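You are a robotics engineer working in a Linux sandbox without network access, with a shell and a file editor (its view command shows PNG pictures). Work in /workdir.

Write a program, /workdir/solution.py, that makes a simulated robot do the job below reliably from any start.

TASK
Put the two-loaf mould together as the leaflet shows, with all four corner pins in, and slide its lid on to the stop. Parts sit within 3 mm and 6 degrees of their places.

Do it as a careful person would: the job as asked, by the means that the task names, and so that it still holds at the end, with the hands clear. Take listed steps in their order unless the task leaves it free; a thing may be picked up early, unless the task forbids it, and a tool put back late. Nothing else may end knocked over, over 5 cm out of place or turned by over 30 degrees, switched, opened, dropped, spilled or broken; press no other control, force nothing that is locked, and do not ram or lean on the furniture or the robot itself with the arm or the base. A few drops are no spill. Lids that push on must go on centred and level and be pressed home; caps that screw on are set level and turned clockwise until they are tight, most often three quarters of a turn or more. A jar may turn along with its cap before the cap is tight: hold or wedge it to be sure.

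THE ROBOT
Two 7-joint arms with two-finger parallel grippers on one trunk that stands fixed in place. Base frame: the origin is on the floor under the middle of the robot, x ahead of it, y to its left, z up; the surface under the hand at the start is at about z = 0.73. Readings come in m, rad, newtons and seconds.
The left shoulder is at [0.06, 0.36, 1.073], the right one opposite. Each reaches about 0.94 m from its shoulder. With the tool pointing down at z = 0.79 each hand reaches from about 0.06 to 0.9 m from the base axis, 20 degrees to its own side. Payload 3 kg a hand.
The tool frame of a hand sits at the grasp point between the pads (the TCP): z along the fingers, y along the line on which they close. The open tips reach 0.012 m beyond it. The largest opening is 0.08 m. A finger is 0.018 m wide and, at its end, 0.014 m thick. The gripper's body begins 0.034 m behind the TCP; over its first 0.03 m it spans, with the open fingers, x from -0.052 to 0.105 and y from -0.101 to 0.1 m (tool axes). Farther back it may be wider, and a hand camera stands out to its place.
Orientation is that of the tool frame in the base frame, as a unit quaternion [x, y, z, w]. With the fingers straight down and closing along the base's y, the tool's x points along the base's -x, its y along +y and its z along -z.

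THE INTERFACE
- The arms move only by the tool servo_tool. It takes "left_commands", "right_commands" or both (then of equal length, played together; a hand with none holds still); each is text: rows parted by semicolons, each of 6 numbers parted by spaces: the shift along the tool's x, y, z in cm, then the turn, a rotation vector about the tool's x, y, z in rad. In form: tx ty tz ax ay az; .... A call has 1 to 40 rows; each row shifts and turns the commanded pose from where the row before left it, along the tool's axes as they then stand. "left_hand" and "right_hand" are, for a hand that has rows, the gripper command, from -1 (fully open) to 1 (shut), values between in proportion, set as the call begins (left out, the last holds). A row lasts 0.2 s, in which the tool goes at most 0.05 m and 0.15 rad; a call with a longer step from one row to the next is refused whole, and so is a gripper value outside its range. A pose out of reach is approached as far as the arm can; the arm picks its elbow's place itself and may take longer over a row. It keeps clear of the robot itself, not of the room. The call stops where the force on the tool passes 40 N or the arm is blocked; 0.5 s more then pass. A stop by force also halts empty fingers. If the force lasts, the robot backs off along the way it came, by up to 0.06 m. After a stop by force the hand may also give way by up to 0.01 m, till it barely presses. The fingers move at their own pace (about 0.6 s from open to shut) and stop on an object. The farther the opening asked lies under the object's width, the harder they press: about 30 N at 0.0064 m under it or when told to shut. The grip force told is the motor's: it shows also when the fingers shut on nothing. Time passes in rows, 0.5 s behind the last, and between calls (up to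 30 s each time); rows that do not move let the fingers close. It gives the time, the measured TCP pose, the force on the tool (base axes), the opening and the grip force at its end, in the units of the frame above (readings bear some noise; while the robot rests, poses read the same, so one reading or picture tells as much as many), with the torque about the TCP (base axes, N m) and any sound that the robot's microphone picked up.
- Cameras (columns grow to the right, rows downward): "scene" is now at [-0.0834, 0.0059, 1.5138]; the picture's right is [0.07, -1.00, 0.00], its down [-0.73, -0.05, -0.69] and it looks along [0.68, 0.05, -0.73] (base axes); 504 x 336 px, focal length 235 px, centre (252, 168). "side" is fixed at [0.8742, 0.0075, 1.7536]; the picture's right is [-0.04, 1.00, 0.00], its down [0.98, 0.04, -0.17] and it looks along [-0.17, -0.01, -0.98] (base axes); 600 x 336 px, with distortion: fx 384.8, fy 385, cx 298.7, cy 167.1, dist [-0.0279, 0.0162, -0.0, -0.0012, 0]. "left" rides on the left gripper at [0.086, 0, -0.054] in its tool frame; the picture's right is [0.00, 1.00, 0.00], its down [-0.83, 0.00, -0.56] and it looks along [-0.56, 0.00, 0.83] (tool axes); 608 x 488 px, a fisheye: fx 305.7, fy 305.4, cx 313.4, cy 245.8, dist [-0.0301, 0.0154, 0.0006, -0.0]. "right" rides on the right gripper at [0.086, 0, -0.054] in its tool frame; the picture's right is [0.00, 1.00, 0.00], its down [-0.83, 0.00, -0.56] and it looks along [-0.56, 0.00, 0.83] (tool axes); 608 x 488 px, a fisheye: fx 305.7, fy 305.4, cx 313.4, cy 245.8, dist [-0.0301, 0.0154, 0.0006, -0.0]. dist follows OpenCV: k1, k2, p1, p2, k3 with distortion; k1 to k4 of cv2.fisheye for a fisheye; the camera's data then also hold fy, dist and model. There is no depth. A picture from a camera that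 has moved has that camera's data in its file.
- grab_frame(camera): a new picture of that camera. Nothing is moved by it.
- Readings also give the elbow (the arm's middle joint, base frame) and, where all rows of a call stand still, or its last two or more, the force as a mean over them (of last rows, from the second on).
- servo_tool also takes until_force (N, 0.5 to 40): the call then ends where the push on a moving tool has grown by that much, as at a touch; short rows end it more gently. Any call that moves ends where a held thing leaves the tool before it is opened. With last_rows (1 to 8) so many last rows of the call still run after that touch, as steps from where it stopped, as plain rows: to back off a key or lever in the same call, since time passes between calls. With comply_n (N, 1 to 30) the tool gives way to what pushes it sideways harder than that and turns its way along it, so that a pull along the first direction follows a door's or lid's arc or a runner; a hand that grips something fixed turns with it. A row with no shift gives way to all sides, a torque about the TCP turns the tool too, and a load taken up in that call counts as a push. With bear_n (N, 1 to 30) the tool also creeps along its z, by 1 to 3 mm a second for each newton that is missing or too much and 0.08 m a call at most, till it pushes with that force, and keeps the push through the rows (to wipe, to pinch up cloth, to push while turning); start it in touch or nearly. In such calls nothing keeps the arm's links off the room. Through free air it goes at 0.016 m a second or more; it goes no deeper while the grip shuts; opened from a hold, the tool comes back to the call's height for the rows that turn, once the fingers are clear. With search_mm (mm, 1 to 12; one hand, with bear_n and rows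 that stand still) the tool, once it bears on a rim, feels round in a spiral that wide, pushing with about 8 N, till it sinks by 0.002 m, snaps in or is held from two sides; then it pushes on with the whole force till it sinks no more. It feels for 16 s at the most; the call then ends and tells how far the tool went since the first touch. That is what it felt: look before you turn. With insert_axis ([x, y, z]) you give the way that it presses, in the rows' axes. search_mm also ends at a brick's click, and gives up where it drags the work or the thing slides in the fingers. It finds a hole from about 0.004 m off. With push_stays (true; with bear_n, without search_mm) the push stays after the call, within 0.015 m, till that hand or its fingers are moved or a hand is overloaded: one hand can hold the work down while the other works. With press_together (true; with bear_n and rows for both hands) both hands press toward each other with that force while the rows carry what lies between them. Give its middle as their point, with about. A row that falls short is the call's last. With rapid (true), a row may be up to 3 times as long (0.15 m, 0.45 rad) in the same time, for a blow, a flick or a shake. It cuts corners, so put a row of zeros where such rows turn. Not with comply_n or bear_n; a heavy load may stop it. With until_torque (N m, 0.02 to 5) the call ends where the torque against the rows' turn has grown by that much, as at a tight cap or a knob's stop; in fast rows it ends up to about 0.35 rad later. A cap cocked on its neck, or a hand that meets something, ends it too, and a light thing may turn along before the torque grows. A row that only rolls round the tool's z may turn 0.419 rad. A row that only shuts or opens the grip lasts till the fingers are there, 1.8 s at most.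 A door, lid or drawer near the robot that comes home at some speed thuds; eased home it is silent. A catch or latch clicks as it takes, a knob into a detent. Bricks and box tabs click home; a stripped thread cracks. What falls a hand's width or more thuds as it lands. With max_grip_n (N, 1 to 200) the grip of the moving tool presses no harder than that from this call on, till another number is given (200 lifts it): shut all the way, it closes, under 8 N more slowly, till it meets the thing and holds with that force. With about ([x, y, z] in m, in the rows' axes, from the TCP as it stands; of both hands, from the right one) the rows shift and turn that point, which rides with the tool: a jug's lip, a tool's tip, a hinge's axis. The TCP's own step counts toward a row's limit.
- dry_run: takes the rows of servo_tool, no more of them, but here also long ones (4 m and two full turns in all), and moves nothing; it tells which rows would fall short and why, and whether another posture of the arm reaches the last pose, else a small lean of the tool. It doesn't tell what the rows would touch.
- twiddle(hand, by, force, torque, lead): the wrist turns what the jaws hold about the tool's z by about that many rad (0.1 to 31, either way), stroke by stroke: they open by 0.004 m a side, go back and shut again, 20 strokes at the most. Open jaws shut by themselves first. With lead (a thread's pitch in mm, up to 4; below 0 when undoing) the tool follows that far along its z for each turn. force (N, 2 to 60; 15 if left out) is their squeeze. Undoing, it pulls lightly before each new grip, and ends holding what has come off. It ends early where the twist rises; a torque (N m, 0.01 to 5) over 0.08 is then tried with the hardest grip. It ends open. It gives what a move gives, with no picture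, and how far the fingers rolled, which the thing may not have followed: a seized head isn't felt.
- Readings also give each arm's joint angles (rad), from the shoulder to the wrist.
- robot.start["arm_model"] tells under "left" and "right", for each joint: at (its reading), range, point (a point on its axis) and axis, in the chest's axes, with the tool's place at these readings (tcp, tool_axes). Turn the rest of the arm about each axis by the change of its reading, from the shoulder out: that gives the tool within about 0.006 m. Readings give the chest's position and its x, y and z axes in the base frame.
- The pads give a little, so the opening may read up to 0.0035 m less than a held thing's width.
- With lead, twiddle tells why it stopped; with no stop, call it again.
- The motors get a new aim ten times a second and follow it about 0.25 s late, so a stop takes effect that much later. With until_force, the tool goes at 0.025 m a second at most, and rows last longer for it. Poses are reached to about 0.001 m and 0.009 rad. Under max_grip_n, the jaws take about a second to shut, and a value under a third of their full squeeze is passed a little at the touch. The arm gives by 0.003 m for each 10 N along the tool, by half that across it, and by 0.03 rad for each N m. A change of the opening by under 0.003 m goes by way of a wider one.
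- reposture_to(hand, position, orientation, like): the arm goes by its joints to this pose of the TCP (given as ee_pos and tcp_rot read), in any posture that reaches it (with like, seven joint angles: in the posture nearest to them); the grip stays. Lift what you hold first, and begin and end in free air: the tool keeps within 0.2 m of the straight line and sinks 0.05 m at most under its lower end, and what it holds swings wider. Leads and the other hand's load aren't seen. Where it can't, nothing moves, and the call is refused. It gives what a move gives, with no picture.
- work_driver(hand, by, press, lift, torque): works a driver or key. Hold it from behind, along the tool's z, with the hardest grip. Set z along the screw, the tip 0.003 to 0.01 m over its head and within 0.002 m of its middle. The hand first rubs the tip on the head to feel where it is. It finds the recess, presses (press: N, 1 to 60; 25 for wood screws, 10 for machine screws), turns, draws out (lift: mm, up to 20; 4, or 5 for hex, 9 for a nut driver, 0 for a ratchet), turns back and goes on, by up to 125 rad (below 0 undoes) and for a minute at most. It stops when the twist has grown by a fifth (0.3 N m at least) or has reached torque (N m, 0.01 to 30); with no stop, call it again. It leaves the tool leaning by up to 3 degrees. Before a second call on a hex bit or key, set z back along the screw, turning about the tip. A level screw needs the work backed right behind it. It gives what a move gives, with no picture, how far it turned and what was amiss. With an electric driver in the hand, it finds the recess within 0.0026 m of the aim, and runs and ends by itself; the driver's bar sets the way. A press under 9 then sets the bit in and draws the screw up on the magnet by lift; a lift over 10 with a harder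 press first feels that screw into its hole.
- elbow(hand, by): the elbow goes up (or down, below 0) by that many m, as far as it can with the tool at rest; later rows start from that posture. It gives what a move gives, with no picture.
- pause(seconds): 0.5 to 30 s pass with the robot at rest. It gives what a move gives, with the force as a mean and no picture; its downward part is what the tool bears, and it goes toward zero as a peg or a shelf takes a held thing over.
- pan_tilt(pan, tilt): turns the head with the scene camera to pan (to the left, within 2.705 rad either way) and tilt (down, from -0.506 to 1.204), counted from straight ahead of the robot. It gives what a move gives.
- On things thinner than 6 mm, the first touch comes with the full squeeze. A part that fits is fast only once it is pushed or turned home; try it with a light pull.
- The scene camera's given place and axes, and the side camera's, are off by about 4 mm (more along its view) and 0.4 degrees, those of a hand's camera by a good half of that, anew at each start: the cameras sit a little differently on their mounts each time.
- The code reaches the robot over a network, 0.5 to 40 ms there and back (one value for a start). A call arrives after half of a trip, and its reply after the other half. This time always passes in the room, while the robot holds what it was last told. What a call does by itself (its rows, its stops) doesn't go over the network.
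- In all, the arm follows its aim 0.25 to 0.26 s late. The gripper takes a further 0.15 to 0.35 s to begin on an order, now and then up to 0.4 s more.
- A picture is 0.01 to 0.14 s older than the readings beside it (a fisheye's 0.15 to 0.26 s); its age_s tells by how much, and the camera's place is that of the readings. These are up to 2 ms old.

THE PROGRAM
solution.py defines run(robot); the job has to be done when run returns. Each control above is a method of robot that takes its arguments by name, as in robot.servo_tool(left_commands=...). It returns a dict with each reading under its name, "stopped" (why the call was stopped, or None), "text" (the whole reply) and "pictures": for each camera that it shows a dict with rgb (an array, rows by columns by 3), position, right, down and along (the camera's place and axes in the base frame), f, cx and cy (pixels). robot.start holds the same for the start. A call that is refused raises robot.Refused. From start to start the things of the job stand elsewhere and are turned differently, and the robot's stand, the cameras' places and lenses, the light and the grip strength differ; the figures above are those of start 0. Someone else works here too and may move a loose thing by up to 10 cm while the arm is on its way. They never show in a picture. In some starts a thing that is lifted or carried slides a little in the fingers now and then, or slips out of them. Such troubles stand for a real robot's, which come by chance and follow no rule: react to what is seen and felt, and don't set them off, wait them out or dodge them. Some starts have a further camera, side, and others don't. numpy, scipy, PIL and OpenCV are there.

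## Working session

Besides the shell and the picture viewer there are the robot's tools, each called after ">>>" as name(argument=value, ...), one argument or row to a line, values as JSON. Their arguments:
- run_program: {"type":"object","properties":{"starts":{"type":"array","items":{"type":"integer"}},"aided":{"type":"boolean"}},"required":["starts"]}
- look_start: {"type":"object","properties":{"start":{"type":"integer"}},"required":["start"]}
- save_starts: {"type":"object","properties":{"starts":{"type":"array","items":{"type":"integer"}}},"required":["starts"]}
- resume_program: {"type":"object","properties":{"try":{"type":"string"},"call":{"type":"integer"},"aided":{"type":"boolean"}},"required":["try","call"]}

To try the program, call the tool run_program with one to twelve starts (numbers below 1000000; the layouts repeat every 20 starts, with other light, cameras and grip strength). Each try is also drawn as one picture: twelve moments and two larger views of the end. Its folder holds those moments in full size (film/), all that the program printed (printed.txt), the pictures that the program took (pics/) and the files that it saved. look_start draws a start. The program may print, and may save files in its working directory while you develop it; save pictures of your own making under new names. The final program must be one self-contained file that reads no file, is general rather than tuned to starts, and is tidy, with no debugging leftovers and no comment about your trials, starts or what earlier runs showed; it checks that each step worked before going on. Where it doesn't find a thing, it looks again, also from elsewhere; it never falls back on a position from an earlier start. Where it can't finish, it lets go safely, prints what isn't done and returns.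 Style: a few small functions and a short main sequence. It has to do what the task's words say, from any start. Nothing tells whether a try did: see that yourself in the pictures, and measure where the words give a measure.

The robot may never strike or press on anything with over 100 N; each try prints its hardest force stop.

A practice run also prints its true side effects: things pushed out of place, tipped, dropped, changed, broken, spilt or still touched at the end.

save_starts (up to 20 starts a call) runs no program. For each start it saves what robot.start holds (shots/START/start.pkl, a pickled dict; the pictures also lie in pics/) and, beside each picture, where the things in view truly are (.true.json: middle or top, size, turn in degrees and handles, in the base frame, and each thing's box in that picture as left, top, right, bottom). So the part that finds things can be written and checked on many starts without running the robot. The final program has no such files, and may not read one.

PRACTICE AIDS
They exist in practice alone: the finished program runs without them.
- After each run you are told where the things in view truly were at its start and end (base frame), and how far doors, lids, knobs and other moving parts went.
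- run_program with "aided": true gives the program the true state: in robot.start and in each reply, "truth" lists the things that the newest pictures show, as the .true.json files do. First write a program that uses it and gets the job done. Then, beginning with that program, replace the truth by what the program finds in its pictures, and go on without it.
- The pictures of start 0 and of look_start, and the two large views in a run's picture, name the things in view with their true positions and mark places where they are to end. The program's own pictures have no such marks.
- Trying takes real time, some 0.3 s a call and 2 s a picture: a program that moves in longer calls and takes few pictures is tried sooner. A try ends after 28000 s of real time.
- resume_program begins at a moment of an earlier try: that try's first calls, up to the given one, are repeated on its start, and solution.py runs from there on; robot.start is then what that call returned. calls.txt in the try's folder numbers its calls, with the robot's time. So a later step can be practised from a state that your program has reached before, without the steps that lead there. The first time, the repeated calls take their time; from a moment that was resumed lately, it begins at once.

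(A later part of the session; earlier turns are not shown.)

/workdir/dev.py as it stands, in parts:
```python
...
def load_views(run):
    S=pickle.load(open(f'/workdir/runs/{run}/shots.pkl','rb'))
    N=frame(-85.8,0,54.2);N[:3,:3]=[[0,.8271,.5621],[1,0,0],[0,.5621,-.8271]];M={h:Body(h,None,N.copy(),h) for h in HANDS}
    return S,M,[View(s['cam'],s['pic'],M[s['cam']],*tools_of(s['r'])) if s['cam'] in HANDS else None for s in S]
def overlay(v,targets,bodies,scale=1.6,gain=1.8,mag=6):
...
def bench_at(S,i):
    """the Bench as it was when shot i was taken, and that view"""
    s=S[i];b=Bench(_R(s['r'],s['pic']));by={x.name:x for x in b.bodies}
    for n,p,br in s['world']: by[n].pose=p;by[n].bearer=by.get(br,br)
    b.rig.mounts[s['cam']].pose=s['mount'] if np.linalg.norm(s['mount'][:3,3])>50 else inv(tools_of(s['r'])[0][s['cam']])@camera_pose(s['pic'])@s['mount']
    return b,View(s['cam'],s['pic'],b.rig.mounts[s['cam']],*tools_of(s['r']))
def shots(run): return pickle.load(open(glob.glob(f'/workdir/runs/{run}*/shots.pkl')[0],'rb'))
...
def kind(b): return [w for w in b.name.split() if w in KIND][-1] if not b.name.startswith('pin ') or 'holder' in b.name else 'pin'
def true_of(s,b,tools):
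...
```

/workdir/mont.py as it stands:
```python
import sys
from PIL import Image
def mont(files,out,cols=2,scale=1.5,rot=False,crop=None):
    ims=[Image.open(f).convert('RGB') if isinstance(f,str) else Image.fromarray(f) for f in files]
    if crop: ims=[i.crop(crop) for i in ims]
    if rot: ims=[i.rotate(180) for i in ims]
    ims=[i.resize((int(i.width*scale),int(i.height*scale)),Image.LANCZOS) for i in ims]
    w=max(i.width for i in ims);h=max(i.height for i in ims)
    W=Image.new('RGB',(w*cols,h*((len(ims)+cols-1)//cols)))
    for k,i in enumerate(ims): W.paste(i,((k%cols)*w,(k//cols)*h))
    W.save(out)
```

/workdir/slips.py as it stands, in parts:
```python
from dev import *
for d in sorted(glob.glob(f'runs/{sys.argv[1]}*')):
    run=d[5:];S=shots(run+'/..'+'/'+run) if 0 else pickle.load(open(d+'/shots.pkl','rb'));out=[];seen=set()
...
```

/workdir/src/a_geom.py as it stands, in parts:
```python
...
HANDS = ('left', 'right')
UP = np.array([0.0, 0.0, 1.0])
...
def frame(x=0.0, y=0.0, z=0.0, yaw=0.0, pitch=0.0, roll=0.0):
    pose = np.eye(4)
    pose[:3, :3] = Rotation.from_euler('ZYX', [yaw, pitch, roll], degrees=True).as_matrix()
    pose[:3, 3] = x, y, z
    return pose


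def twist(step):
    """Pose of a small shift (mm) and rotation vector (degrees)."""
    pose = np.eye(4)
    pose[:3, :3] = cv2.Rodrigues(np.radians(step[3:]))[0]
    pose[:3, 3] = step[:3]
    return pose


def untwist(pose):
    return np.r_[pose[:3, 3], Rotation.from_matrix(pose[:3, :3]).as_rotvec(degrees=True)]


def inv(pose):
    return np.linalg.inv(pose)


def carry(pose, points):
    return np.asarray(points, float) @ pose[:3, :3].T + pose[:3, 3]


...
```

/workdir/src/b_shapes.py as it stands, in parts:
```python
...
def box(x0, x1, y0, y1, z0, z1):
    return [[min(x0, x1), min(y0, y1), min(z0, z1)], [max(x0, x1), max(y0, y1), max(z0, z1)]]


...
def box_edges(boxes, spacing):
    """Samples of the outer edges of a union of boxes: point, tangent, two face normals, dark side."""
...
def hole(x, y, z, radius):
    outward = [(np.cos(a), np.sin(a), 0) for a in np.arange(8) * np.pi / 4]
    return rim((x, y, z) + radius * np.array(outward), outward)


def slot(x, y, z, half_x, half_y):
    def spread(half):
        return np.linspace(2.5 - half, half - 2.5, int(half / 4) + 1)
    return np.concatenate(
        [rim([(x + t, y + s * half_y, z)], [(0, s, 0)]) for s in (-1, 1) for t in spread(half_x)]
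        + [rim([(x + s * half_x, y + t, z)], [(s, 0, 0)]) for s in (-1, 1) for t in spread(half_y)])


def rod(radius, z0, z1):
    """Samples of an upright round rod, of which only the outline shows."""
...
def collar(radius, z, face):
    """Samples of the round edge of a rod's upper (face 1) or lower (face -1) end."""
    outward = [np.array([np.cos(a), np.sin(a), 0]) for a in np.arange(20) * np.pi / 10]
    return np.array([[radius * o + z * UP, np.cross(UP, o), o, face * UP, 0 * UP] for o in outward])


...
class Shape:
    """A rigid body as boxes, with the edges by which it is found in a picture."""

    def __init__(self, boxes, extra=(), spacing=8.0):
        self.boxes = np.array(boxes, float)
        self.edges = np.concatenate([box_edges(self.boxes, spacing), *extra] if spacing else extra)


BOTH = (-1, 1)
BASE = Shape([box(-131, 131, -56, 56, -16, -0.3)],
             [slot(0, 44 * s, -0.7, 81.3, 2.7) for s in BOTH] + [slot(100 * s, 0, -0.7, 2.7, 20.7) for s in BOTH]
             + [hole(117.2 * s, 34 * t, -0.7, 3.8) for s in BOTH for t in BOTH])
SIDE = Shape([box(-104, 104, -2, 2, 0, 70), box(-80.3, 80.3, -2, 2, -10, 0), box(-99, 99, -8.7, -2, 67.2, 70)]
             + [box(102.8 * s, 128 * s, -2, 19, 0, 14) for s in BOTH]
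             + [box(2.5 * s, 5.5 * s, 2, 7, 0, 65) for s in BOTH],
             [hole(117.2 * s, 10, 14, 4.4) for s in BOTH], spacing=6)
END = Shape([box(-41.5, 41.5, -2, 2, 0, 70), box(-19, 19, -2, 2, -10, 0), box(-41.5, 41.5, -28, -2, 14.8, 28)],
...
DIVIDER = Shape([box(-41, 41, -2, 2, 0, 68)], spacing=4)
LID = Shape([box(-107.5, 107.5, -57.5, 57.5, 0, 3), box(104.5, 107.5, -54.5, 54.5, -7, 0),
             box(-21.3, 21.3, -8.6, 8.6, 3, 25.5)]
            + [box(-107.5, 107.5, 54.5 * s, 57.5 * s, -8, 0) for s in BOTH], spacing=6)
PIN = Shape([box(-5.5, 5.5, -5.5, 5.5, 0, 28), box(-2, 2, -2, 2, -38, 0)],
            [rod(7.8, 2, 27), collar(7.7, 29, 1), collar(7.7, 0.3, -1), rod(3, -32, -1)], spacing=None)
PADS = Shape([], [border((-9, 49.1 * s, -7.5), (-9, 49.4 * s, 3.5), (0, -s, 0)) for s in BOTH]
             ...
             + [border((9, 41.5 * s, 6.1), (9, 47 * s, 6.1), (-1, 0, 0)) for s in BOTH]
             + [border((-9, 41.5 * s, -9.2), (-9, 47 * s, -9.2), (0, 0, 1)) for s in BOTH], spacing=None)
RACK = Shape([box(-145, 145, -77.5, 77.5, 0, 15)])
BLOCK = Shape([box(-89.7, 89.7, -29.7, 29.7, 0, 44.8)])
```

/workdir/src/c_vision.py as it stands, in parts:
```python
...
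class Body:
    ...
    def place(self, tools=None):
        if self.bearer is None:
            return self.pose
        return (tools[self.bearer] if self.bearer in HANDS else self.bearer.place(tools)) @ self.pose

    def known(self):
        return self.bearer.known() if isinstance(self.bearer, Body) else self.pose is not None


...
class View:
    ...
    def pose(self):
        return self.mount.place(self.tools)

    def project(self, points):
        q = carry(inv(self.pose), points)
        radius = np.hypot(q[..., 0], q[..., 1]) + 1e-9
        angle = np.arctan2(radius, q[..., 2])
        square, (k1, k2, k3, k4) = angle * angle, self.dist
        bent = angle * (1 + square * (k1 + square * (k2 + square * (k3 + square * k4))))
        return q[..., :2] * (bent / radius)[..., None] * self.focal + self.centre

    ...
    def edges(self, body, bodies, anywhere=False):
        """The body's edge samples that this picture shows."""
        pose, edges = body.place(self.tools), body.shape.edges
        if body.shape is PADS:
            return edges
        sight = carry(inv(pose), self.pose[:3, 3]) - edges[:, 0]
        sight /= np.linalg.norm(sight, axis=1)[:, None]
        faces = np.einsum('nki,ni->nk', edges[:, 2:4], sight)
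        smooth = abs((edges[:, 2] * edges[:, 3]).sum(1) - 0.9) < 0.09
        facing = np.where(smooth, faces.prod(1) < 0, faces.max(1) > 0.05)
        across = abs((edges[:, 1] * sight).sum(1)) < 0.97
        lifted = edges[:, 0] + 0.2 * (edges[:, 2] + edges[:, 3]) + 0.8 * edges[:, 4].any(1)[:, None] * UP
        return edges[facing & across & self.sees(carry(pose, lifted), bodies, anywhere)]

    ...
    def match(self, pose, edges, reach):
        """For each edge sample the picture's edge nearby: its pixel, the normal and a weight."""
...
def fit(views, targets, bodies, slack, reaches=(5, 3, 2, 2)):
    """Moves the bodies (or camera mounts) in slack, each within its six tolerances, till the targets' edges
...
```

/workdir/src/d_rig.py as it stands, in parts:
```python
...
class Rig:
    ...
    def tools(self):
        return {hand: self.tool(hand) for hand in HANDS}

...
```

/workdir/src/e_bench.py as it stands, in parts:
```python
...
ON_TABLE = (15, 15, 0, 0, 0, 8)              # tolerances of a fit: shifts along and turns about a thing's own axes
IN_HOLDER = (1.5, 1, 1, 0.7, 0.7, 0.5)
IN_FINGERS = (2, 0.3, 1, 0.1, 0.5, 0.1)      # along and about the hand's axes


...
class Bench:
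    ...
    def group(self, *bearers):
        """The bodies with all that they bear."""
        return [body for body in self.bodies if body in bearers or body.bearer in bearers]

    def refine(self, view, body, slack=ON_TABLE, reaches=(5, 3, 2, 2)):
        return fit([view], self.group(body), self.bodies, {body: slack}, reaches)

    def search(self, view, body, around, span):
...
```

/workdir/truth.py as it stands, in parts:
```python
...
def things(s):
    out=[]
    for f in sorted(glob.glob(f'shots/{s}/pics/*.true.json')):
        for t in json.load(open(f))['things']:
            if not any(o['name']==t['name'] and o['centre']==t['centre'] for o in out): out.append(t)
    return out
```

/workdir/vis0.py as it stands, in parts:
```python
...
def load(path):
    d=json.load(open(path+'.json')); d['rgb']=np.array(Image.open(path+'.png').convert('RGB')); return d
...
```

```bash
cd /workdir; cat > shapecal.py <<'E'
from dev import *
import collections
PLAY=(.6,.4,.3,.6,.15,.2)
def keys_of(b,e):
    out=[]
    for m in ([e[2],e[3]] if not e[4].any() else [-e[4]]):
        ax=np.argmax(abs(m));f=1
        if abs(m[ax])<0.99 or b.shape is PIN and ax<2:
            key=('round',round(float(e[0,2]))) if abs(e[1,2])<.5 else ('rod',round(float(np.hypot(*e[0,:2])),1));f=0.5 if abs(e[1,2])>.5 else 1
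        else:
            c=e[0,ax];s=np.sign(m[ax])
            if ax==0 and c<0 and b.shape is not LID or ax==1 and c<0 and b.shape in (LID,BASE,DIVIDER,RACK,BLOCK): c,s=-c,-s
            key=('xyz'[ax],round(float(c),1),int(s),'rim' if e[4].any() else '')
        out.append(((kind(b),)+key,m,f))
    return out
keys={};blocks=[];stat=collections.defaultdict(lambda:[0,0])
for d in sorted(glob.glob(f'runs/{sys.argv[1]}*')):
    S=pickle.load(open(d+'/shots.pkl','rb'))
    for i,s in enumerate(S):
        if i<2: continue
        b,v=bench_at(S,i);h=s['cam']
        ok=True;T=[]
        for p in b.bodies:
            if not p.known() or p.bearer in HANDS and p.bearer!=h: continue
            r=true_of(s,p,v.tools)
            if r is None: continue
            if np.linalg.norm(r[0])>3.2 and kind(p)!='rack' or r[1]['tilt']>1.5: continue
            if len(v.edges(p,b.bodies))>=15: T.append(p)
        if not T: continue
        slack={v.mount:(.3,.3,.3,.1,.1,.1)}
        for p in T: slack[p]=(1.5,1.5,.3,.1,.1,.5) if p.bearer is None else (1,.5,.4,.3,.25,.7) if p.bearer in HANDS else PLAY
        for p in T:
            if isinstance(p.bearer,Body): slack.setdefault(p.bearer,(1.5,1.5,.3,.1,.1,.5))
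        before={p:p.pose for p in slack}
        fit([v],T,b.bodies,slack,(4,3,2))
        x0=np.concatenate([untwist(p.pose@inv(before[p]) if p.bearer in HANDS else inv(before[p])@p.pose) for p in slack])
        sig=np.concatenate([slack[p] for p in slack])
        M=[(p,e,*v.match(p.place(v.tools),e,2.5)) for p in T for e in [v.edges(p,b.bodies)] if len(e)]
        def miss(): return np.concatenate([((v.project(carry(p.place(v.tools),e[:,0]))-q)*n).sum(1) for p,e,q,n,w in M])
        y=miss();J=[]
        for p in slack:
            for k in range(6):
                o=p.pose;t=twist(np.eye(6)[k]*.01);p.pose=t@o if p.bearer in HANDS else o@t;J.append((miss()-y)/.01);p.pose=o
        rows=[];j0=0
        for p,e,q,n,w in M:
            P=p.place(v.tools);u=v.project(carry(P,e[:,0]));G=np.stack([((v.project(carry(P,e[:,0]+.1*a))-u)*n).sum(1)/.1 for a in np.eye(3)],1)
            for k in range(len(e)):
                ks=keys_of(p,e[k]);rows.append([(keys.setdefault(key,len(keys)),G[k]@m*f) for key,m,f in ks])
                st=stat[tuple(x[0] for x in ks)];st[0]+=1;st[1]+=(abs(y[j0+k])<1.2)&(w[k]>.1)
            j0+=len(e)
        blocks.append((np.array(J).T,rows,y,np.concatenate([m[-1] for m in M]),x0,sig))
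N=len(keys);z=np.zeros(N);B=[]
for J,rows,y,w,x0,sig in blocks:
    A=np.zeros((len(y),N),'f4')
    for i,r in enumerate(rows):
        for j,g in r:A[i,j]+=g
    B.append([J,A,y,w,x0,sig,np.zeros(len(x0))])
for sc in (1.5,1,.7,.7,.6,.6):
    H=np.eye(N)*4;g=np.zeros(N);keep=[]
    for J,A,y,w,x0,sig,x in B:
        W=.3*w/(1+((y+J@x+A@z)/sc)**2)**2
        Hi=np.linalg.inv((J.T*W)@J+np.diag(1/sig**2));C=(J.T*W)@A;gj=(J.T*W)@y+x0/sig**2
        H+=(A.T*W)@A-C.T@Hi@C;g+=(A.T*W)@y-C.T@Hi@gj;keep.append((Hi,C,gj))
    z=-np.linalg.solve(H,g)
    for blk,(Hi,C,gj) in zip(B,keep): blk[-1]=-Hi@(gj+C@z)
sd=np.sqrt(np.diag(np.linalg.inv(H)))
for k in sorted(keys,key=str):
    if sd[keys[k]]<.25: print(*k,f'{z[keys[k]]:+.2f} +-{sd[keys[k]]:.2f}')
print('weak edges')
for k,(n,a) in sorted(stat.items(),key=str):
    if n>150 and a/n<.62: print(k[0][0],[x[1:] for x in k],n,f'{a/n:.2f}')
E
time python3 shapecal.py 012
```

```text
base round -1 -0.26 +-0.12
base x 102.7 1 rim -0.06 +-0.13
base x 113.4 -1 rim -0.19 +-0.23
base x 131.0 1  -0.09 +-0.09
base x 97.3 -1 rim -0.20 +-0.10
base y 20.7 1 rim +0.01 +-0.17
base y 30.2 -1 rim -0.13 +-0.24
base y 37.8 1 rim -0.15 +-0.20
base y 41.3 -1 rim -0.43 +-0.07
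base y 46.7 1 rim -0.20 +-0.08
base y 56.0 1  -0.14 +-0.05
base z -0.3 1  -0.14 +-0.06
base z -16.0 -1  -0.52 +-0.09
divider x 41.0 1  -0.03 +-0.08
divider y 2.0 1  -0.13 +-0.04
divider z 68.0 1  -0.07 +-0.12
end round 28 +0.21 +-0.11
end x 29.8 -1 rim +0.02 +-0.24
end x 38.2 1 rim +0.18 +-0.20
end x 41.5 1  -0.15 +-0.05
end y -13.0 1 rim -0.02 +-0.23
end y -2.0 -1  +0.23 +-0.08
end y -21.4 -1 rim +0.27 +-0.20
end y -28.0 -1  +0.01 +-0.08
end y 2.0 1  -0.38 +-0.08
end z 0.0 -1  -0.30 +-0.20
end z 14.8 -1  -0.16 +-0.12
end z 28.0 1  +0.19 +-0.11
end z 70.0 1  -0.10 +-0.09
holder x 89.7 1  -0.03 +-0.12
holder y 29.7 1  +0.05 +-0.06
holder z 0.0 -1  -0.70 +-0.14
holder z 44.8 1  -0.06 +-0.11
lid x -107.5 -1  -0.44 +-0.15
lid x -21.3 -1  -0.05 +-0.16
lid x 107.5 1  +0.04 +-0.17
lid x 21.3 1  +0.20 +-0.18
lid y 57.5 1  -0.20 +-0.06
lid y 8.6 1  -0.14 +-0.06
lid z -7.0 -1  -0.19 +-0.22
lid z -8.0 -1  -0.25 +-0.16
lid z 25.5 1  -0.02 +-0.12
lid z 3.0 1  +0.12 +-0.11
pin rod 3.0 -0.12 +-0.07
pin rod 7.8 -0.08 +-0.03
pin round 0 -0.33 +-0.11
pin round 29 +0.21 +-0.04
pin z 0.3 -1  -0.31 +-0.15
pin z 29.0 1  -0.46 +-0.09
rack x 145.0 1  +0.07 +-0.13
rack y 77.5 1  -0.00 +-0.07
rack z 0.0 -1  -0.86 +-0.12
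rack z 15.0 1  +0.19 +-0.11
side round 14 +0.26 +-0.09
side x 102.8 -1  -0.22 +-0.10
side x 104.0 1  -0.00 +-0.09
side x 112.8 -1 rim +0.08 +-0.18
side x 121.6 1 rim +0.28 +-0.24
side x 128.0 1  -0.04 +-0.11
side x 2.5 -1  -0.10 +-0.06
side x 5.5 1  +0.01 +-0.07
side x 99.0 1  +0.56 +-0.21
side y -2.0 -1  -0.11 +-0.07
side y -8.7 -1  +0.41 +-0.07
side y 14.4 1 rim +0.31 +-0.16
side y 19.0 1  -0.08 +-0.07
side y 2.0 1  -0.01 +-0.06
side y 5.6 -1 rim +0.30 +-0.16
side y 7.0 1  +0.10 +-0.07
side z 0.0 -1  -0.85 +-0.13
side z 14.0 1  -0.16 +-0.11
side z 65.0 1  +0.47 +-0.15
side z 67.2 -1  -0.57 +-0.16
side z 70.0 1  +0.29 +-0.08
weak edges
base [('x', 131.0, 1, ''), ('y', 56.0, 1, '')] 253 0.31
base [('y', 41.3, -1, 'rim')] 2551 0.43
base [('y', 46.7, 1, 'rim')] 1630 0.56
end [('x', 41.5, 1, ''), ('y', 2.0, 1, '')] 1614 0.62
end [('y', -2.0, -1, ''), ('z', 0.0, -1, '')] 249 0.47
holder [('x', 89.7, 1, ''), ('y', 29.7, 1, '')] 553 0.29
lid [('z', 0.0, -1, ''), ('x', -107.5, -1, '')] 354 0.32
side [('x', 102.8, -1, ''), ('y', 19.0, 1, '')] 244 0.59
side [('x', 5.5, 1, ''), ('y', 7.0, 1, '')] 1880 0.58
side [('y', -2.0, -1, ''), ('z', 70.0, 1, '')] 176 0.22
side [('z', 0.0, -1, ''), ('x', 102.8, -1, '')] 323 0.38
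side [('z', 65.0, 1, ''), ('x', 2.5, -1, '')] 226 0.43
side [('z', 70.0, 1, ''), ('x', 99.0, 1, '')] 356 0.16
real	1m34.104s
user	2m3.622s
sys	0m1.785s
```

```bash
cd /workdir; python3 - <<'E'
p='src/b_shapes.py';s=open(p).read()
s=s.replace("slot(0, 44 * s, -0.7, 81.3, 2.7)","slot(0, 44.1 * s, -0.7, 81.2, 2.4)").replace("slot(100 * s, 0, -0.7, 2.7, 20.7)","slot(100 * s, 0, -0.7, 2.55, 20.7)").replace("34 * t, -0.7, 3.8)","34 * t, -0.7, 3.6)")
s=s.replace("box(-104, 104, -2, 2, 0, 70), box(-80.3, 80.3, -2, 2, -10, 0), box(-99, 99, -8.7, -2, 67.2, 70)]","box(-104, 104, -2, 2, 0, 70.2), box(-80.3, 80.3, -2, 2, -10, 0), box(-99.7, 99.7, -9.1, -2, 67.5, 70.2)]")
s=s.replace("box(102.8 * s, 128 * s","box(103 * s, 128 * s").replace("10, 14, 4.4)","10, 14, 4.6)")
s=s.replace("[rod(7.8, 2, 27), collar(7.7, 29, 1), collar(7.7, 0.3, -1), rod(3, -32, -1)]","[rod(7.8, 2, 27), collar(7.8, 28.5, 1), collar(7.5, 0.5, -1), rod(2.9, -32, -1)]")
open(p,'w').write(s)
p='src/c_vision.py';s=open(p).read()
s=s.replace("""        lifted = edges[:, 0] + 0.2 * (edges[:, 2] + edges[:, 3]) + 0.8 * edges[:, 4].any(1)[:, None] * UP
""","""        lifted = edges[:, 0] + 1.2 * (edges[:, 2] + edges[:, 3] + edges[:, 4])
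""")
open(p,'w').write(s)
p='src/e_bench.py';s=open(p).read()
s=s.replace("""IN_HOLDER = (1.5, 1, 1, 0.7, 0.7, 0.5)
IN_FINGERS = (2, 0.3, 1, 0.1, 0.5, 0.1)      # along and about the hand's axes
""","""PLAY = (0.4, 0.3, 0, 0.4, 0, 0.15)
IN_HOLDER = (1.5, 1, 1, 0.7, 0.7, 0.5)
GRIPPED = (1, 0.4, 0.3, 0.2, 0.15, 0.5)      # these two along and about the hand's axes
SLIPPED = (4, 0.4, 4, 0.2, 3, 0.5)
""")
s=s.replace("""        return fit([view], self.group(body), self.bodies, {body: slack}, reaches)
""","""        \"\"\"Fits a body to the picture, with what it bears free within its play. Returns the share of agreeing edges.\"\"\"
        borne = {part: part.pose for part in self.parts if part.bearer is body}
        share = fit([view], [body, *borne], self.bodies, {body: slack} | {part: PLAY for part in borne}, reaches)
        for part, pose in borne.items():
            part.pose = pose
        return share

    def best_of(self, view, body, poses, slack):
        \"\"\"The best share and pose of fits that begin at these poses.\"\"\"
        before, tried = body.pose, []
        for body.pose in poses:
            tried.append((self.refine(view, body, slack), body.pose))
        body.pose = before
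        return max(tried, key=lambda entry: entry[0])

    def inspect(self, view, part):
        \"\"\"Measures how a held part lies in the fingers, where it may have slid or turned. False if it is not seen.\"\"\"
        share, pose = self.best_of(view, part, [part.pose], GRIPPED)
        if share < 0.85:
            slips = [frame(0, 0, z, 0, turn) @ part.pose for z in (2, -4, -10) for turn in (0, -6, 6)]
            other, slipped = self.best_of(view, part, slips, SLIPPED)
            if other > share + 0.1:
                share, pose = other, slipped
        if share > 0.5:
            part.pose = pose
        return share
""")
open(p,'w').write(s)
E
cat > t.py <<'E'
from dev import *
for d in sorted(glob.glob(f'runs/012*')):
    S=pickle.load(open(d+'/shots.pkl','rb'));print(d)
    for i,s in enumerate(S):
        if i<3: continue
        b,v=bench_at(S,i);h=s['cam'];line=f'{i:2d} {h[0]} '
        t0=time.time()
        if len(v.edges(b.base,b.bodies))+sum(len(v.edges(p,b.bodies)) for p in b.group(b.base))>100 and abs(v.tools[h][0,3]-b.base.pose[0,3])<50:
            p0=b.base.pose;q=b.refine(v,b.base);r=true_of(s,b.base,v.tools);p=b.base.pose
            w=b.best_of(v,b.base,[p@frame(*o) for o in ((9,0,0,0),(0,8,0,0),(0,-8,0,4),(-9,0,0,-5))],ON_TABLE)
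            line+=f'base {q:.2f} {r[0][:2] if r else ""} wrong {w[0]:.2f} {np.linalg.norm(untwist(inv(p)@w[1])):.0f} '
        for p in b.parts:
            if p.bearer==h:
                p0=p.pose;q=b.inspect(v,p);r=true_of(s,p,v.tools)
                line+=f' | {p.name} {q:.2f} {untwist(p.pose@inv(p0))} err {r[0]@v.tools[h][:3,:3] if r else ""}'
        if len(line)>8 and (d[-1] in '024' or '|' in line): print(line)
E
time python3 t.py
```

```text
runs/012_start0
 3 r base 0.70 [-0.26  0.78] wrong 0.27 9 
 4 r base 0.91 [0.41 0.34] wrong 0.27 10 
 6 l base 0.93 [0.62 0.49] wrong 0.67 2  | near side 0.48 [ 0.  0. -0.  0.  0.  0.] err [-0.34 -0.48  0.  ]
 7 l base 0.81 [0.77 0.25] wrong 0.24 9 
 9 l base 0.79 [1.08 1.02] wrong 0.28 11  | far side 0.69 [-0.61 -0.02 -7.12  0.01  0.08 -0.12] err [ 0.07  0.92 -0.38]
10 l base 0.79 [0.87 1.14] wrong 0.26 9  | far side 0.63 [-0.58  0.01 -6.65  0.   -0.27 -0.15] err [-0.67 -0.11 -0.56]
11 l base 0.75 [-0.15  0.58] wrong 0.25 8  | far side 0.62 [-0.52 -0.01 -6.51  0.01 -1.63 -0.03] err [-0.08  0.4  -0.52]
12 l base 0.74 [-0.46  0.87] wrong 0.29 11  | far side 0.73 [-0.43 -0.02 -6.52 -0.03 -1.99 -0.07] err [-0.68  0.38  0.18]
runs/012_start1
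 6 l base 0.78 [0.28 0.79] wrong 0.36 4  | near side 0.82 [ 0.05  0.08  0.09 -0.04 -0.03 -0.24] err [ 0.06 -0.51 -0.09]
 9 l base 0.65 [1.07 0.58] wrong 0.27 7  | far side 0.47 [0. 0. 0. 0. 0. 0.] err [-0.24  0.28 -0.29]
12 l base 0.73 [0.36 0.48] wrong 0.47 10  | left end 0.89 [ 0.13  0.09  0.02 -0.1   0.02 -0.18] err [ 0.01 -0.55  0.56]
15 l base 0.51 [-0.54  1.91] wrong 0.31 9  | right end 0.97 [ 0.08  0.1  -0.02 -0.07  0.01 -0.13] err [-0.35 -0.69  0.32]
18 r base 0.86 [ 0.39 -0.34] wrong 0.60 10  | pin 1 0.92 [-0.23  0.04 -0.05  0.02 -0.01  0.  ] err [-0.58 -0.48  0.15]
runs/012_start2
 4 r base 0.82 [-0.71  0.84] wrong 0.26 9 
 5 r base 0.83 [-0.67  0.53] wrong 0.26 9 
 7 l base 0.82 [-0.16  0.55] wrong 0.24 11  | near side 0.51 [-0.66  0.07  1.24 -0.03 -0.9  -0.19] err [-0.15 -0.54 -0.65]
 8 l base 0.67 [0.37 0.31] wrong 0.19 9 
10 l base 0.76 [0.45 0.4 ] wrong 0.27 12  | far side 0.55 [ 0.38 -0.07 -6.65  0.01  0.13 -0.09] err [-0.64 -0.05 -0.56]
11 l base 0.73 [0.58 0.8 ] wrong 0.32 9  | far side 0.53 [ 0.35 -0.02 -6.15  0.   -1.5  -0.07] err [-0.01  0.03 -0.85]
12 l base 0.70 [0.5  0.69] wrong 0.25 10  | far side 0.55 [ 0.15 -0.09 -5.98  0.    0.27 -0.01] err [-0.73 -0.13 -0.63]
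13 l base 0.73 [0.69 0.69] wrong 0.26 9  | far side 0.55 [ 0.07 -0.08 -6.05  0.01  0.23 -0.08] err [-0.16  0.05 -0.56]
runs/012_start3
 6 l base 0.75 [ 0.18 -0.11] wrong 0.25 7  | near side 0.64 [ 0.42 -0.04  0.05  0.   -0.02  0.11] err [ 0.56 -0.17 -0.24]
 9 l base 0.71 [0.63 0.58] wrong 0.25 9  | far side 0.38 [ 0.  0.  0. -0.  0.  0.] err [ 0.04 -0.15 -0.3 ]
12 l base 0.71 [-0.1   0.27] wrong 0.46 10  | left end 0.93 [ 0.01 -0.04 -0.04 -0.05 -0.01  0.04] err [-0.54  0.25  0.45]
15 l base 0.80 [ 0.48 -0.21] wrong 0.43 10  | right end 0.83 [ 0.77 -0.05  0.01 -0.02 -0.02  0.14] err [-1.48 -0.13  0.39]
18 r base 0.86 [-0.09 -0.26] wrong 0.62 11  | pin 1 0.95 [ 0.08  0.03  0.02  0.01 -0.01 -0.  ] err [-0.52  0.    0.38]
19 r base 0.88 [-0.1  -0.24] wrong 0.57 10  | pin 1 0.95 [ 0.1   0.02  0.03  0.01 -0.01 -0.  ] err [-0.54  0.01  0.37]
runs/012_start4
 3 r base 0.70 [-0.3   0.34] wrong 0.77 1 
 4 r base 0.79 [-0.34  0.54] wrong 0.27 9 
 6 l base 0.73 [-0.07  0.33] wrong 0.28 5  | near side 0.63 [-0.87  0.1   1.9  -0.02 -1.16 -0.13] err [ 0.55  0.02 -2.12]
 7 l base 0.66 [ 0.11 -0.05] wrong 0.20 9 
 9 l base 0.65 [0.49 0.64] wrong 0.25 11  | far side 0.46 [ 0.  0. -0.  0.  0.  0.] err [ 0.38 -0.25  0.6 ]
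10 l base 0.68 [ 0.69 -0.09] wrong 0.22 13  | far side 0.44 [ 0.  0. -0.  0.  0.  0.] err [ 1.62 -0.11  1.89]
11 l base 0.58 [1.17 0.36] wrong 0.24 8  | far side 0.48 [ 0.  0. -0.  0.  0.  0.] err [0.83 0.56 2.11]
12 l base 0.59 [ 1.04 -0.71] wrong 0.27 9 
13 l base 0.76 [ 0.27 -0.04] wrong 0.38 10 
14 l base 0.68 [0.98 1.03] wrong 0.36 11  | left end 0.91 [ 0.6   0.07  0.11 -0.04  0.01  0.01] err [ 0.06 -0.16  0.35]
15 l base 0.67 [0.78 0.13] wrong 0.37 10 
17 l base 0.64 [-0.26 -1.34] wrong 0.49 6  | right end 0.91 [ 0.26  0.01  0.02 -0.    0.02 -0.12] err [-0.05 -0.3   0.24]
18 l base 0.69 [-0.07 -0.48] wrong 0.37 10 
20 r base 0.90 [ 0.35 -0.25] wrong 0.52 11  | pin 1 0.87 [ 0.25  0.16 -0.02  0.04 -0.01  0.  ] err [-0.52  0.12 -0.58]
21 r base 0.92 [ 0.02 -0.57] wrong 0.46 11 
23 r base 0.86 [ 0.3 -0.9] wrong 0.49 11  | pin 2 0.89 [ 0.94 -0.07  0.07 -0.02 -0.01 -0.  ] err [-0.17  0.27  0.33]
24 r base 0.90 [-0.15 -0.86] wrong 0.37 10 
26 r base 0.83 [ 0.62 -0.23] wrong 0.82 0  | pin 3 0.96 [ 0.53 -0.12  1.19 -0.05 -2.16  0.  ] err [ 0.13  0.39 -0.77]
27 r base 0.85 [0.56 0.02] wrong 0.85 0 
29 r base 0.76 [-0.14 -0.29] wrong 0.76 0  | pin 4 0.90 [ 0.7  -0.08  0.1  -0.01  0.    0.02] err [-0.06  0.57 -0.61]
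30 r base 0.85 [-0.42 -0.18] wrong 0.78 1 
32 l base 0.74 [0.77 0.3 ] wrong 0.33 10  | divider 0.92 [ 0.01  0.06  0.02 -0.07  0.    0.  ] err [-0.05 -0.43  0.08]
33 l base 0.74 [0.35 0.17] wrong 0.32 10 
35 r base 0.81 [ 1.05 -1.64] wrong 0.51 11  | lid 0.89 [-0.05  0.03  0.53  0.03 -0.04  0.07] err [-0.24  0.43 -0.63]
36 r base 0.74 [ 0.64 -0.89] wrong 0.37 8 
runs/012_start5
 6 l base 0.78 [0.23 0.68] wrong 0.52 2  | near side 0.74 [ 0.29 -0.08  0.11  0.02 -0.01 -0.07] err [ 0.2   0.22 -0.11]
 9 l base 0.59 [-0.61 -0.2 ] wrong 0.26 9  | far side 0.72 [ 0.26  0.03  0.01 -0.02 -0.01 -0.11] err [ 0.04 -0.23 -0.  ]
12 l base 0.73 [0.23 0.87] wrong 0.42 10  | left end 0.95 [-0.2   0.06 -0.05 -0.08  0.   -0.02] err [-0.49  0.05  0.62]
15 l base 0.67 [-0.12 -0.52] wrong 0.40 6  | right end 0.91 [ 0.35  0.02 -0.06 -0.03  0.02 -0.09] err [0.02 0.16 0.4 ]
16 l base 0.79 [-0.07 -0.23] wrong 0.38 8  | right end 0.91 [ 0.01 -0.01 -0.01 -0.02  0.01 -0.04] err [-0.2   0.21  0.74]
19 r base 0.92 [0.13 0.13] wrong 0.49 11  | pin 1 0.81 [ 0.91 -0.02  0.13 -0.04  0.   -0.  ] err [ 0.16 -0.5  -0.43]
22 r base 0.79 [-0.95 -0.83] wrong 0.51 11  | pin 2 0.89 [-0.14 -0.22 -0.01 -0.06 -0.   -0.  ] err [-0.47  0.09  0.41]
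25 r base 0.30 [-1.55  0.71] wrong 0.47 10  | pin 3 0.90 [ 0.67 -0.15  0.09 -0.07 -0.   -0.  ] err [-0.41 -0.26  0.41]
28 r base 0.76 [-0.72  0.27] wrong 0.77 0  | pin 4 0.98 [ 1.19  0.    1.37  0.   -2.24 -0.  ] err [-0.18  0.36 -1.89]
31 l base 0.78 [1.12 0.33] wrong 0.40 10  | divider 0.90 [-0.26  0.12 -0.01 -0.06  0.    0.13] err [-0.03  0.13 -0.39]
34 r base 0.79 [ 1.38 -2.56] wrong 0.76 0  | lid 0.91 [-0.07  0.06  0.42  0.06 -0.03  0.07] err [-0.5  -0.14 -0.83]
real	1m43.387s
user	1m56.349s
sys	0m1.003s
```

```bash
cd /workdir; cat > t.py <<'E'
from dev import *
ims=[]
for run,i in (('012_start4',6),('012_start3',9),('012_start0',6),('012_start1',9)):
    S=shots(run);b,v=bench_at(S,i)
    p=[x for x in b.bodies if x.bearer==S[i]['cam']][0]
    print(b.refine(v,p,GRIPPED),len(v.edges(p,b.bodies)))
    im=overlay(v,[p],b.bodies,4,2.0,mag=3)
    ims.append(np.vstack([im[:360,950:1550],im[1300:1800,950:1550]]))
mont(ims,'v/a.png',4,.66)
E
python3 t.py
```

```text
0.42857142857142855 70
0.3771929824561403 72
0.4751643535427319 74
0.4688311688311689 66
```

View /workdir/v/a.png

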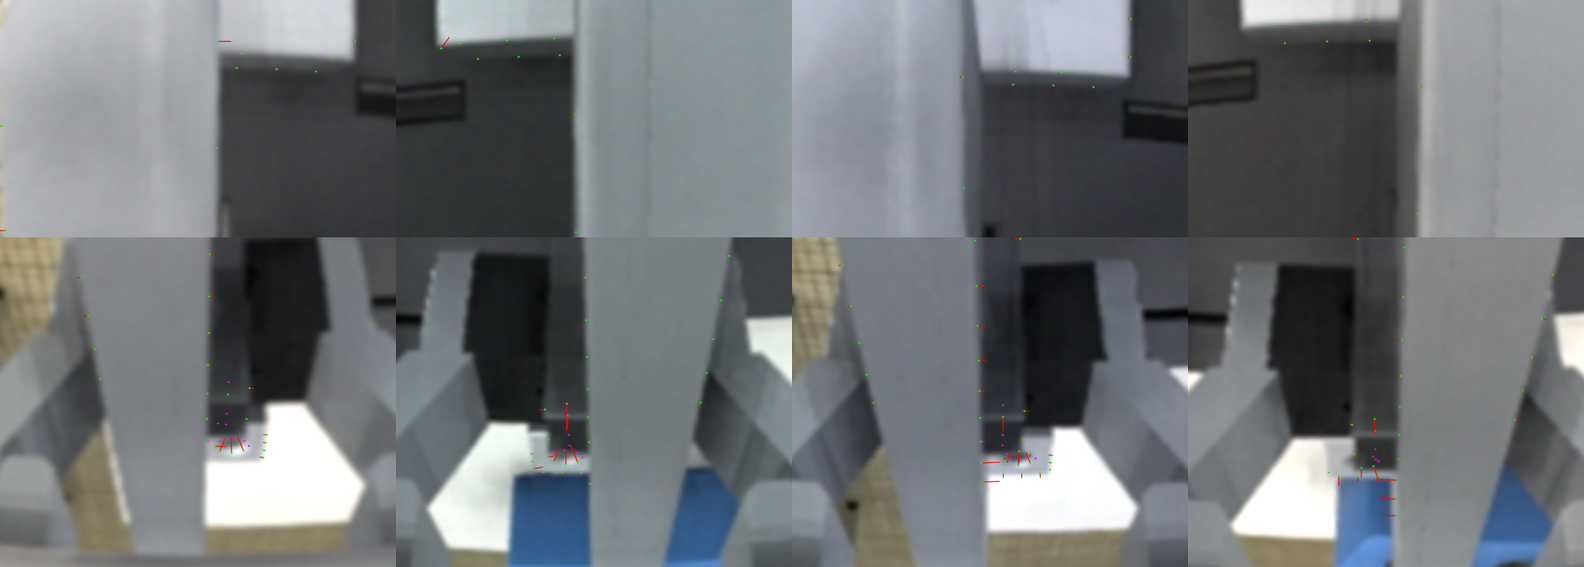

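```bash
cd /workdir; python3 - <<'E'
p='src/b_shapes.py';s=open(p).read()
s=s.replace('''    """A rigid body as boxes, with the edges by which it is found in a picture."""

    def __init__(self, boxes, extra=(), spacing=8.0):
        self.boxes = np.array(boxes, float)
        self.edges = np.concatenate([box_edges(self.boxes, spacing), *extra] if spacing else extra)
''','''    """A rigid body as boxes, with the edges by which it is found in a picture; blank boxes only hide things."""

    def __init__(self, boxes, extra=(), spacing=8.0, blank=()):
        self.boxes = np.array([*boxes, *blank], float)
        self.edges = np.concatenate([box_edges(np.array(boxes, float), spacing), *extra] if boxes else extra)
''')
s=s.replace('''             + [box(103 * s, 128 * s, -2, 19, 0, 14) for s in BOTH]
             + [box(2.5 * s, 5.5 * s, 2, 7, 0, 65) for s in BOTH],
             [hole(117.2 * s, 10, 14, 4.6) for s in BOTH], spacing=6)''','''             + [box(103 * s, 128 * s, -2, 19, 0, 14) for s in BOTH],
             [hole(117.2 * s, 10, 14, 4.6) for s in BOTH], spacing=6, blank=[box(-7, 7, 2, 7.5, 0, 66.5)])''')
s=s.replace('''PIN = Shape([box(-5.5, 5.5, -5.5, 5.5, 0, 28), box(-2, 2, -2, 2, -38, 0)],
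            [rod(7.8, 2, 27), collar(7.8, 28.5, 1), collar(7.5, 0.5, -1), rod(2.9, -32, -1)], spacing=None)''','''PIN = Shape([], [rod(7.8, 2, 27), collar(7.8, 28.5, 1), collar(7.5, 0.5, -1), rod(2.9, -32, -1)],
            blank=[box(-6, 6, -6, 6, 0, 28), box(-2, 2, -2, 2, -38, 0)])''')
s=s.replace("for s in BOTH], spacing=None)\nRACK","for s in BOTH])\nRACK")
open(p,'w').write(s)
E
cat > t.py <<'E'
from dev import *
for d in sorted(glob.glob(f'runs/012*')):
    S=pickle.load(open(d+'/shots.pkl','rb'));print(d)
    for i,s in enumerate(S):
        if i<3: continue
        b,v=bench_at(S,i);h=s['cam'];line=f'{i:2d} {h[0]} '
        held=[p for p in b.parts if p.bearer==h]
        if not held or (kind(held[0])!='side' and d[-1]!='5'): continue
        p0=b.base.pose;q=b.refine(v,b.base,reaches=(8,5,3,2));r=true_of(s,b.base,v.tools);p=b.base.pose
        w=b.best_of(v,b.base,[p@frame(*o) for o in ((9,0,0,0),(0,8,0,0),(0,-8,0,4),(-9,0,0,-5))],ON_TABLE)
        line+=f'base {q:.2f} {r[0][:2] if r else ""} wrong {w[0]:.2f} {np.linalg.norm(untwist(inv(p)@w[1])):.0f} '
        for p in held:
            p0=p.pose;q=b.inspect(v,p);r=true_of(s,p,v.tools)
            line+=f' | {p.name} {q:.2f} {untwist(p.pose@inv(p0))} err {r[0]@v.tools[h][:3,:3] if r else ""}'
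        print(line)
E
time python3 t.py
```

```text
runs/012_start0
 6 l base 0.93 [0.61 0.49] wrong 0.67 2  | near side 0.85 [ 0.53 -0.03 -0.39 -0.04  0.37  0.03] err [-0.71 -0.43  0.4 ]
 9 l base 0.93 [1.27 1.  ] wrong 0.31 11  | far side 0.87 [-0.71 -0.01 -7.21  0.02  0.01 -0.12] err [ 0.13  0.9  -0.29]
10 l base 0.93 [1.03 1.08] wrong 0.35 11  | far side 0.88 [-0.71  0.02 -6.87 -0.01 -0.36 -0.15] err [-0.58 -0.12 -0.35]
11 l base 0.90 [-0.14  0.58] wrong 0.41 11  | far side 0.72 [-2.89  0.02 -6.29  0.01 -1.95 -0.02] err [ 2.16  0.38 -0.75]
12 l base 0.90 [-0.43  0.87] wrong 0.36 11  | far side 0.66 [-2.74  0.01 -6.2   0.01 -2.28 -0.04] err [ 1.51  0.34 -0.15]
runs/012_start1
 6 l base 0.78 [0.29 0.79] wrong 0.36 4  | near side 1.00 [ 0.06  0.09  0.1  -0.02 -0.03 -0.23] err [ 0.05 -0.53 -0.1 ]
 9 l base 0.81 [1.18 0.48] wrong 0.41 11  | far side 0.90 [-0.05  0.13  0.1  -0.01 -0.   -0.41] err [-0.17  0.15 -0.39]
runs/012_start2
 7 l base 0.82 [-0.16  0.55] wrong 0.25 11  | near side 0.97 [-3.14  0.1  -2.71  0.    7.24 -0.17] err [ 5.7  -0.59  3.13]
10 l base 0.89 [0.37 0.45] wrong 0.40 11  | far side 0.87 [ 0.05 -0.01 -7.22  0.02 -0.16 -0.26] err [-0.42 -0.11  0.01]
11 l base 0.91 [0.49 0.88] wrong 0.41 11  | far side 0.64 [-1.93 -0.05 -5.66  0.   -1.68 -0.04] err [ 2.19  0.06 -1.34]
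12 l base 0.84 [0.4  0.81] wrong 0.39 12  | far side 0.87 [-0.19 -0.02 -6.54  0.   -0.01 -0.14] err [-0.5  -0.21 -0.07]
13 l base 0.85 [0.67 0.7 ] wrong 0.39 11  | far side 0.87 [-0.12 -0.03 -6.33  0.01  0.08 -0.16] err [-0.03  0.   -0.28]
runs/012_start3
 6 l base 0.73 [ 0.17 -0.11] wrong 0.24 7  | near side 0.75 [ 0.41 -0.06  0.04 -0.01 -0.03  0.1 ] err [ 0.57 -0.14 -0.23]
 9 l base 0.88 [0.67 0.58] wrong 0.39 11  | far side 0.72 [ 0.    0.01  0.04  0.01 -0.02  0.01] err [ 0.04 -0.17 -0.34]
runs/012_start4
 6 l base 0.76 [-0.06  0.34] wrong 0.28 5  | near side 0.91 [-0.13  0.16 -4.19 -0.01  5.85 -0.05] err [ 2.86 -0.04  3.97]
 9 l base 0.80 [0.35 0.46] wrong 0.41 11  | far side 0.72 [ 0.27  0.16  0.1  -0.    0.02 -0.29] err [ 0.14 -0.41  0.5 ]
10 l base 0.75 [ 0.71 -0.33] wrong 0.32 11  | far side 0.74 [ 2.38  0.04  2.07 -0.04 -1.99 -0.26] err [-1.6  -0.13 -0.18]
11 l base 0.73 [1.06 0.1 ] wrong 0.39 11  | far side 0.91 [-0.08  0.09  2.18 -0.03 -2.2  -0.26] err [-0.02  0.48 -0.07]
runs/012_start5
 6 l base 0.81 [0.24 0.7 ] wrong 0.49 2  | near side 0.85 [ 0.28 -0.13  0.09 -0.   -0.01 -0.09] err [ 0.21  0.28 -0.09]
 9 l base 0.58 [-0.46 -0.31] wrong 0.41 11  | far side 0.93 [ 0.28  0.02  0.04 -0.02 -0.01 -0.11] err [ 0.02 -0.21 -0.03]
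12 l base 0.70 [0.25 0.86] wrong 0.38 10  | left end 0.95 [-0.2   0.06 -0.05 -0.08  0.   -0.02] err [-0.49  0.05  0.62]
15 l base 0.83 [-0.1  -0.26] wrong 0.33 11  | right end 0.91 [ 0.35  0.02 -0.06 -0.03  0.02 -0.09] err [0.02 0.16 0.4 ]
16 l base 0.83 [-0.06  0.08] wrong 0.45 9  | right end 0.91 [ 0.01 -0.01 -0.01 -0.02  0.01 -0.04] err [-0.2   0.21  0.74]
19 r base 0.96 [ 0.32 -0.21] wrong 0.92 0  | pin 1 0.89 [-1.37 -0.14  2.4  -0.02 -4.16 -0.01] err [ 0.9  -0.39 -2.76]
22 r base 0.91 [-0.66 -0.45] wrong 0.49 11  | pin 2 0.89 [-0.14 -0.22 -0.01 -0.06 -0.   -0.  ] err [-0.47  0.09  0.41]
25 r base 0.89 [-0.06  0.06] wrong 0.89 0  | pin 3 0.90 [ 0.67 -0.15  0.09 -0.07 -0.   -0.  ] err [-0.41 -0.26  0.41]
28 r base 0.77 [-0.74  0.28] wrong 0.77 0  | pin 4 0.98 [ 1.19  0.    1.37  0.   -2.24 -0.  ] err [-0.18  0.36 -1.89]
31 l base 0.78 [1.12 0.35] wrong 0.40 10  | divider 0.90 [-0.26  0.12 -0.01 -0.06  0.    0.13] err [-0.03  0.13 -0.39]
34 r base 0.84 [ 1.33 -1.91] wrong 0.76 1  | lid 0.91 [-0.07  0.06  0.42  0.06 -0.03  0.07] err [-0.5  -0.14 -0.83]
real	0m16.859s
user	0m17.229s
sys	0m0.324s
```

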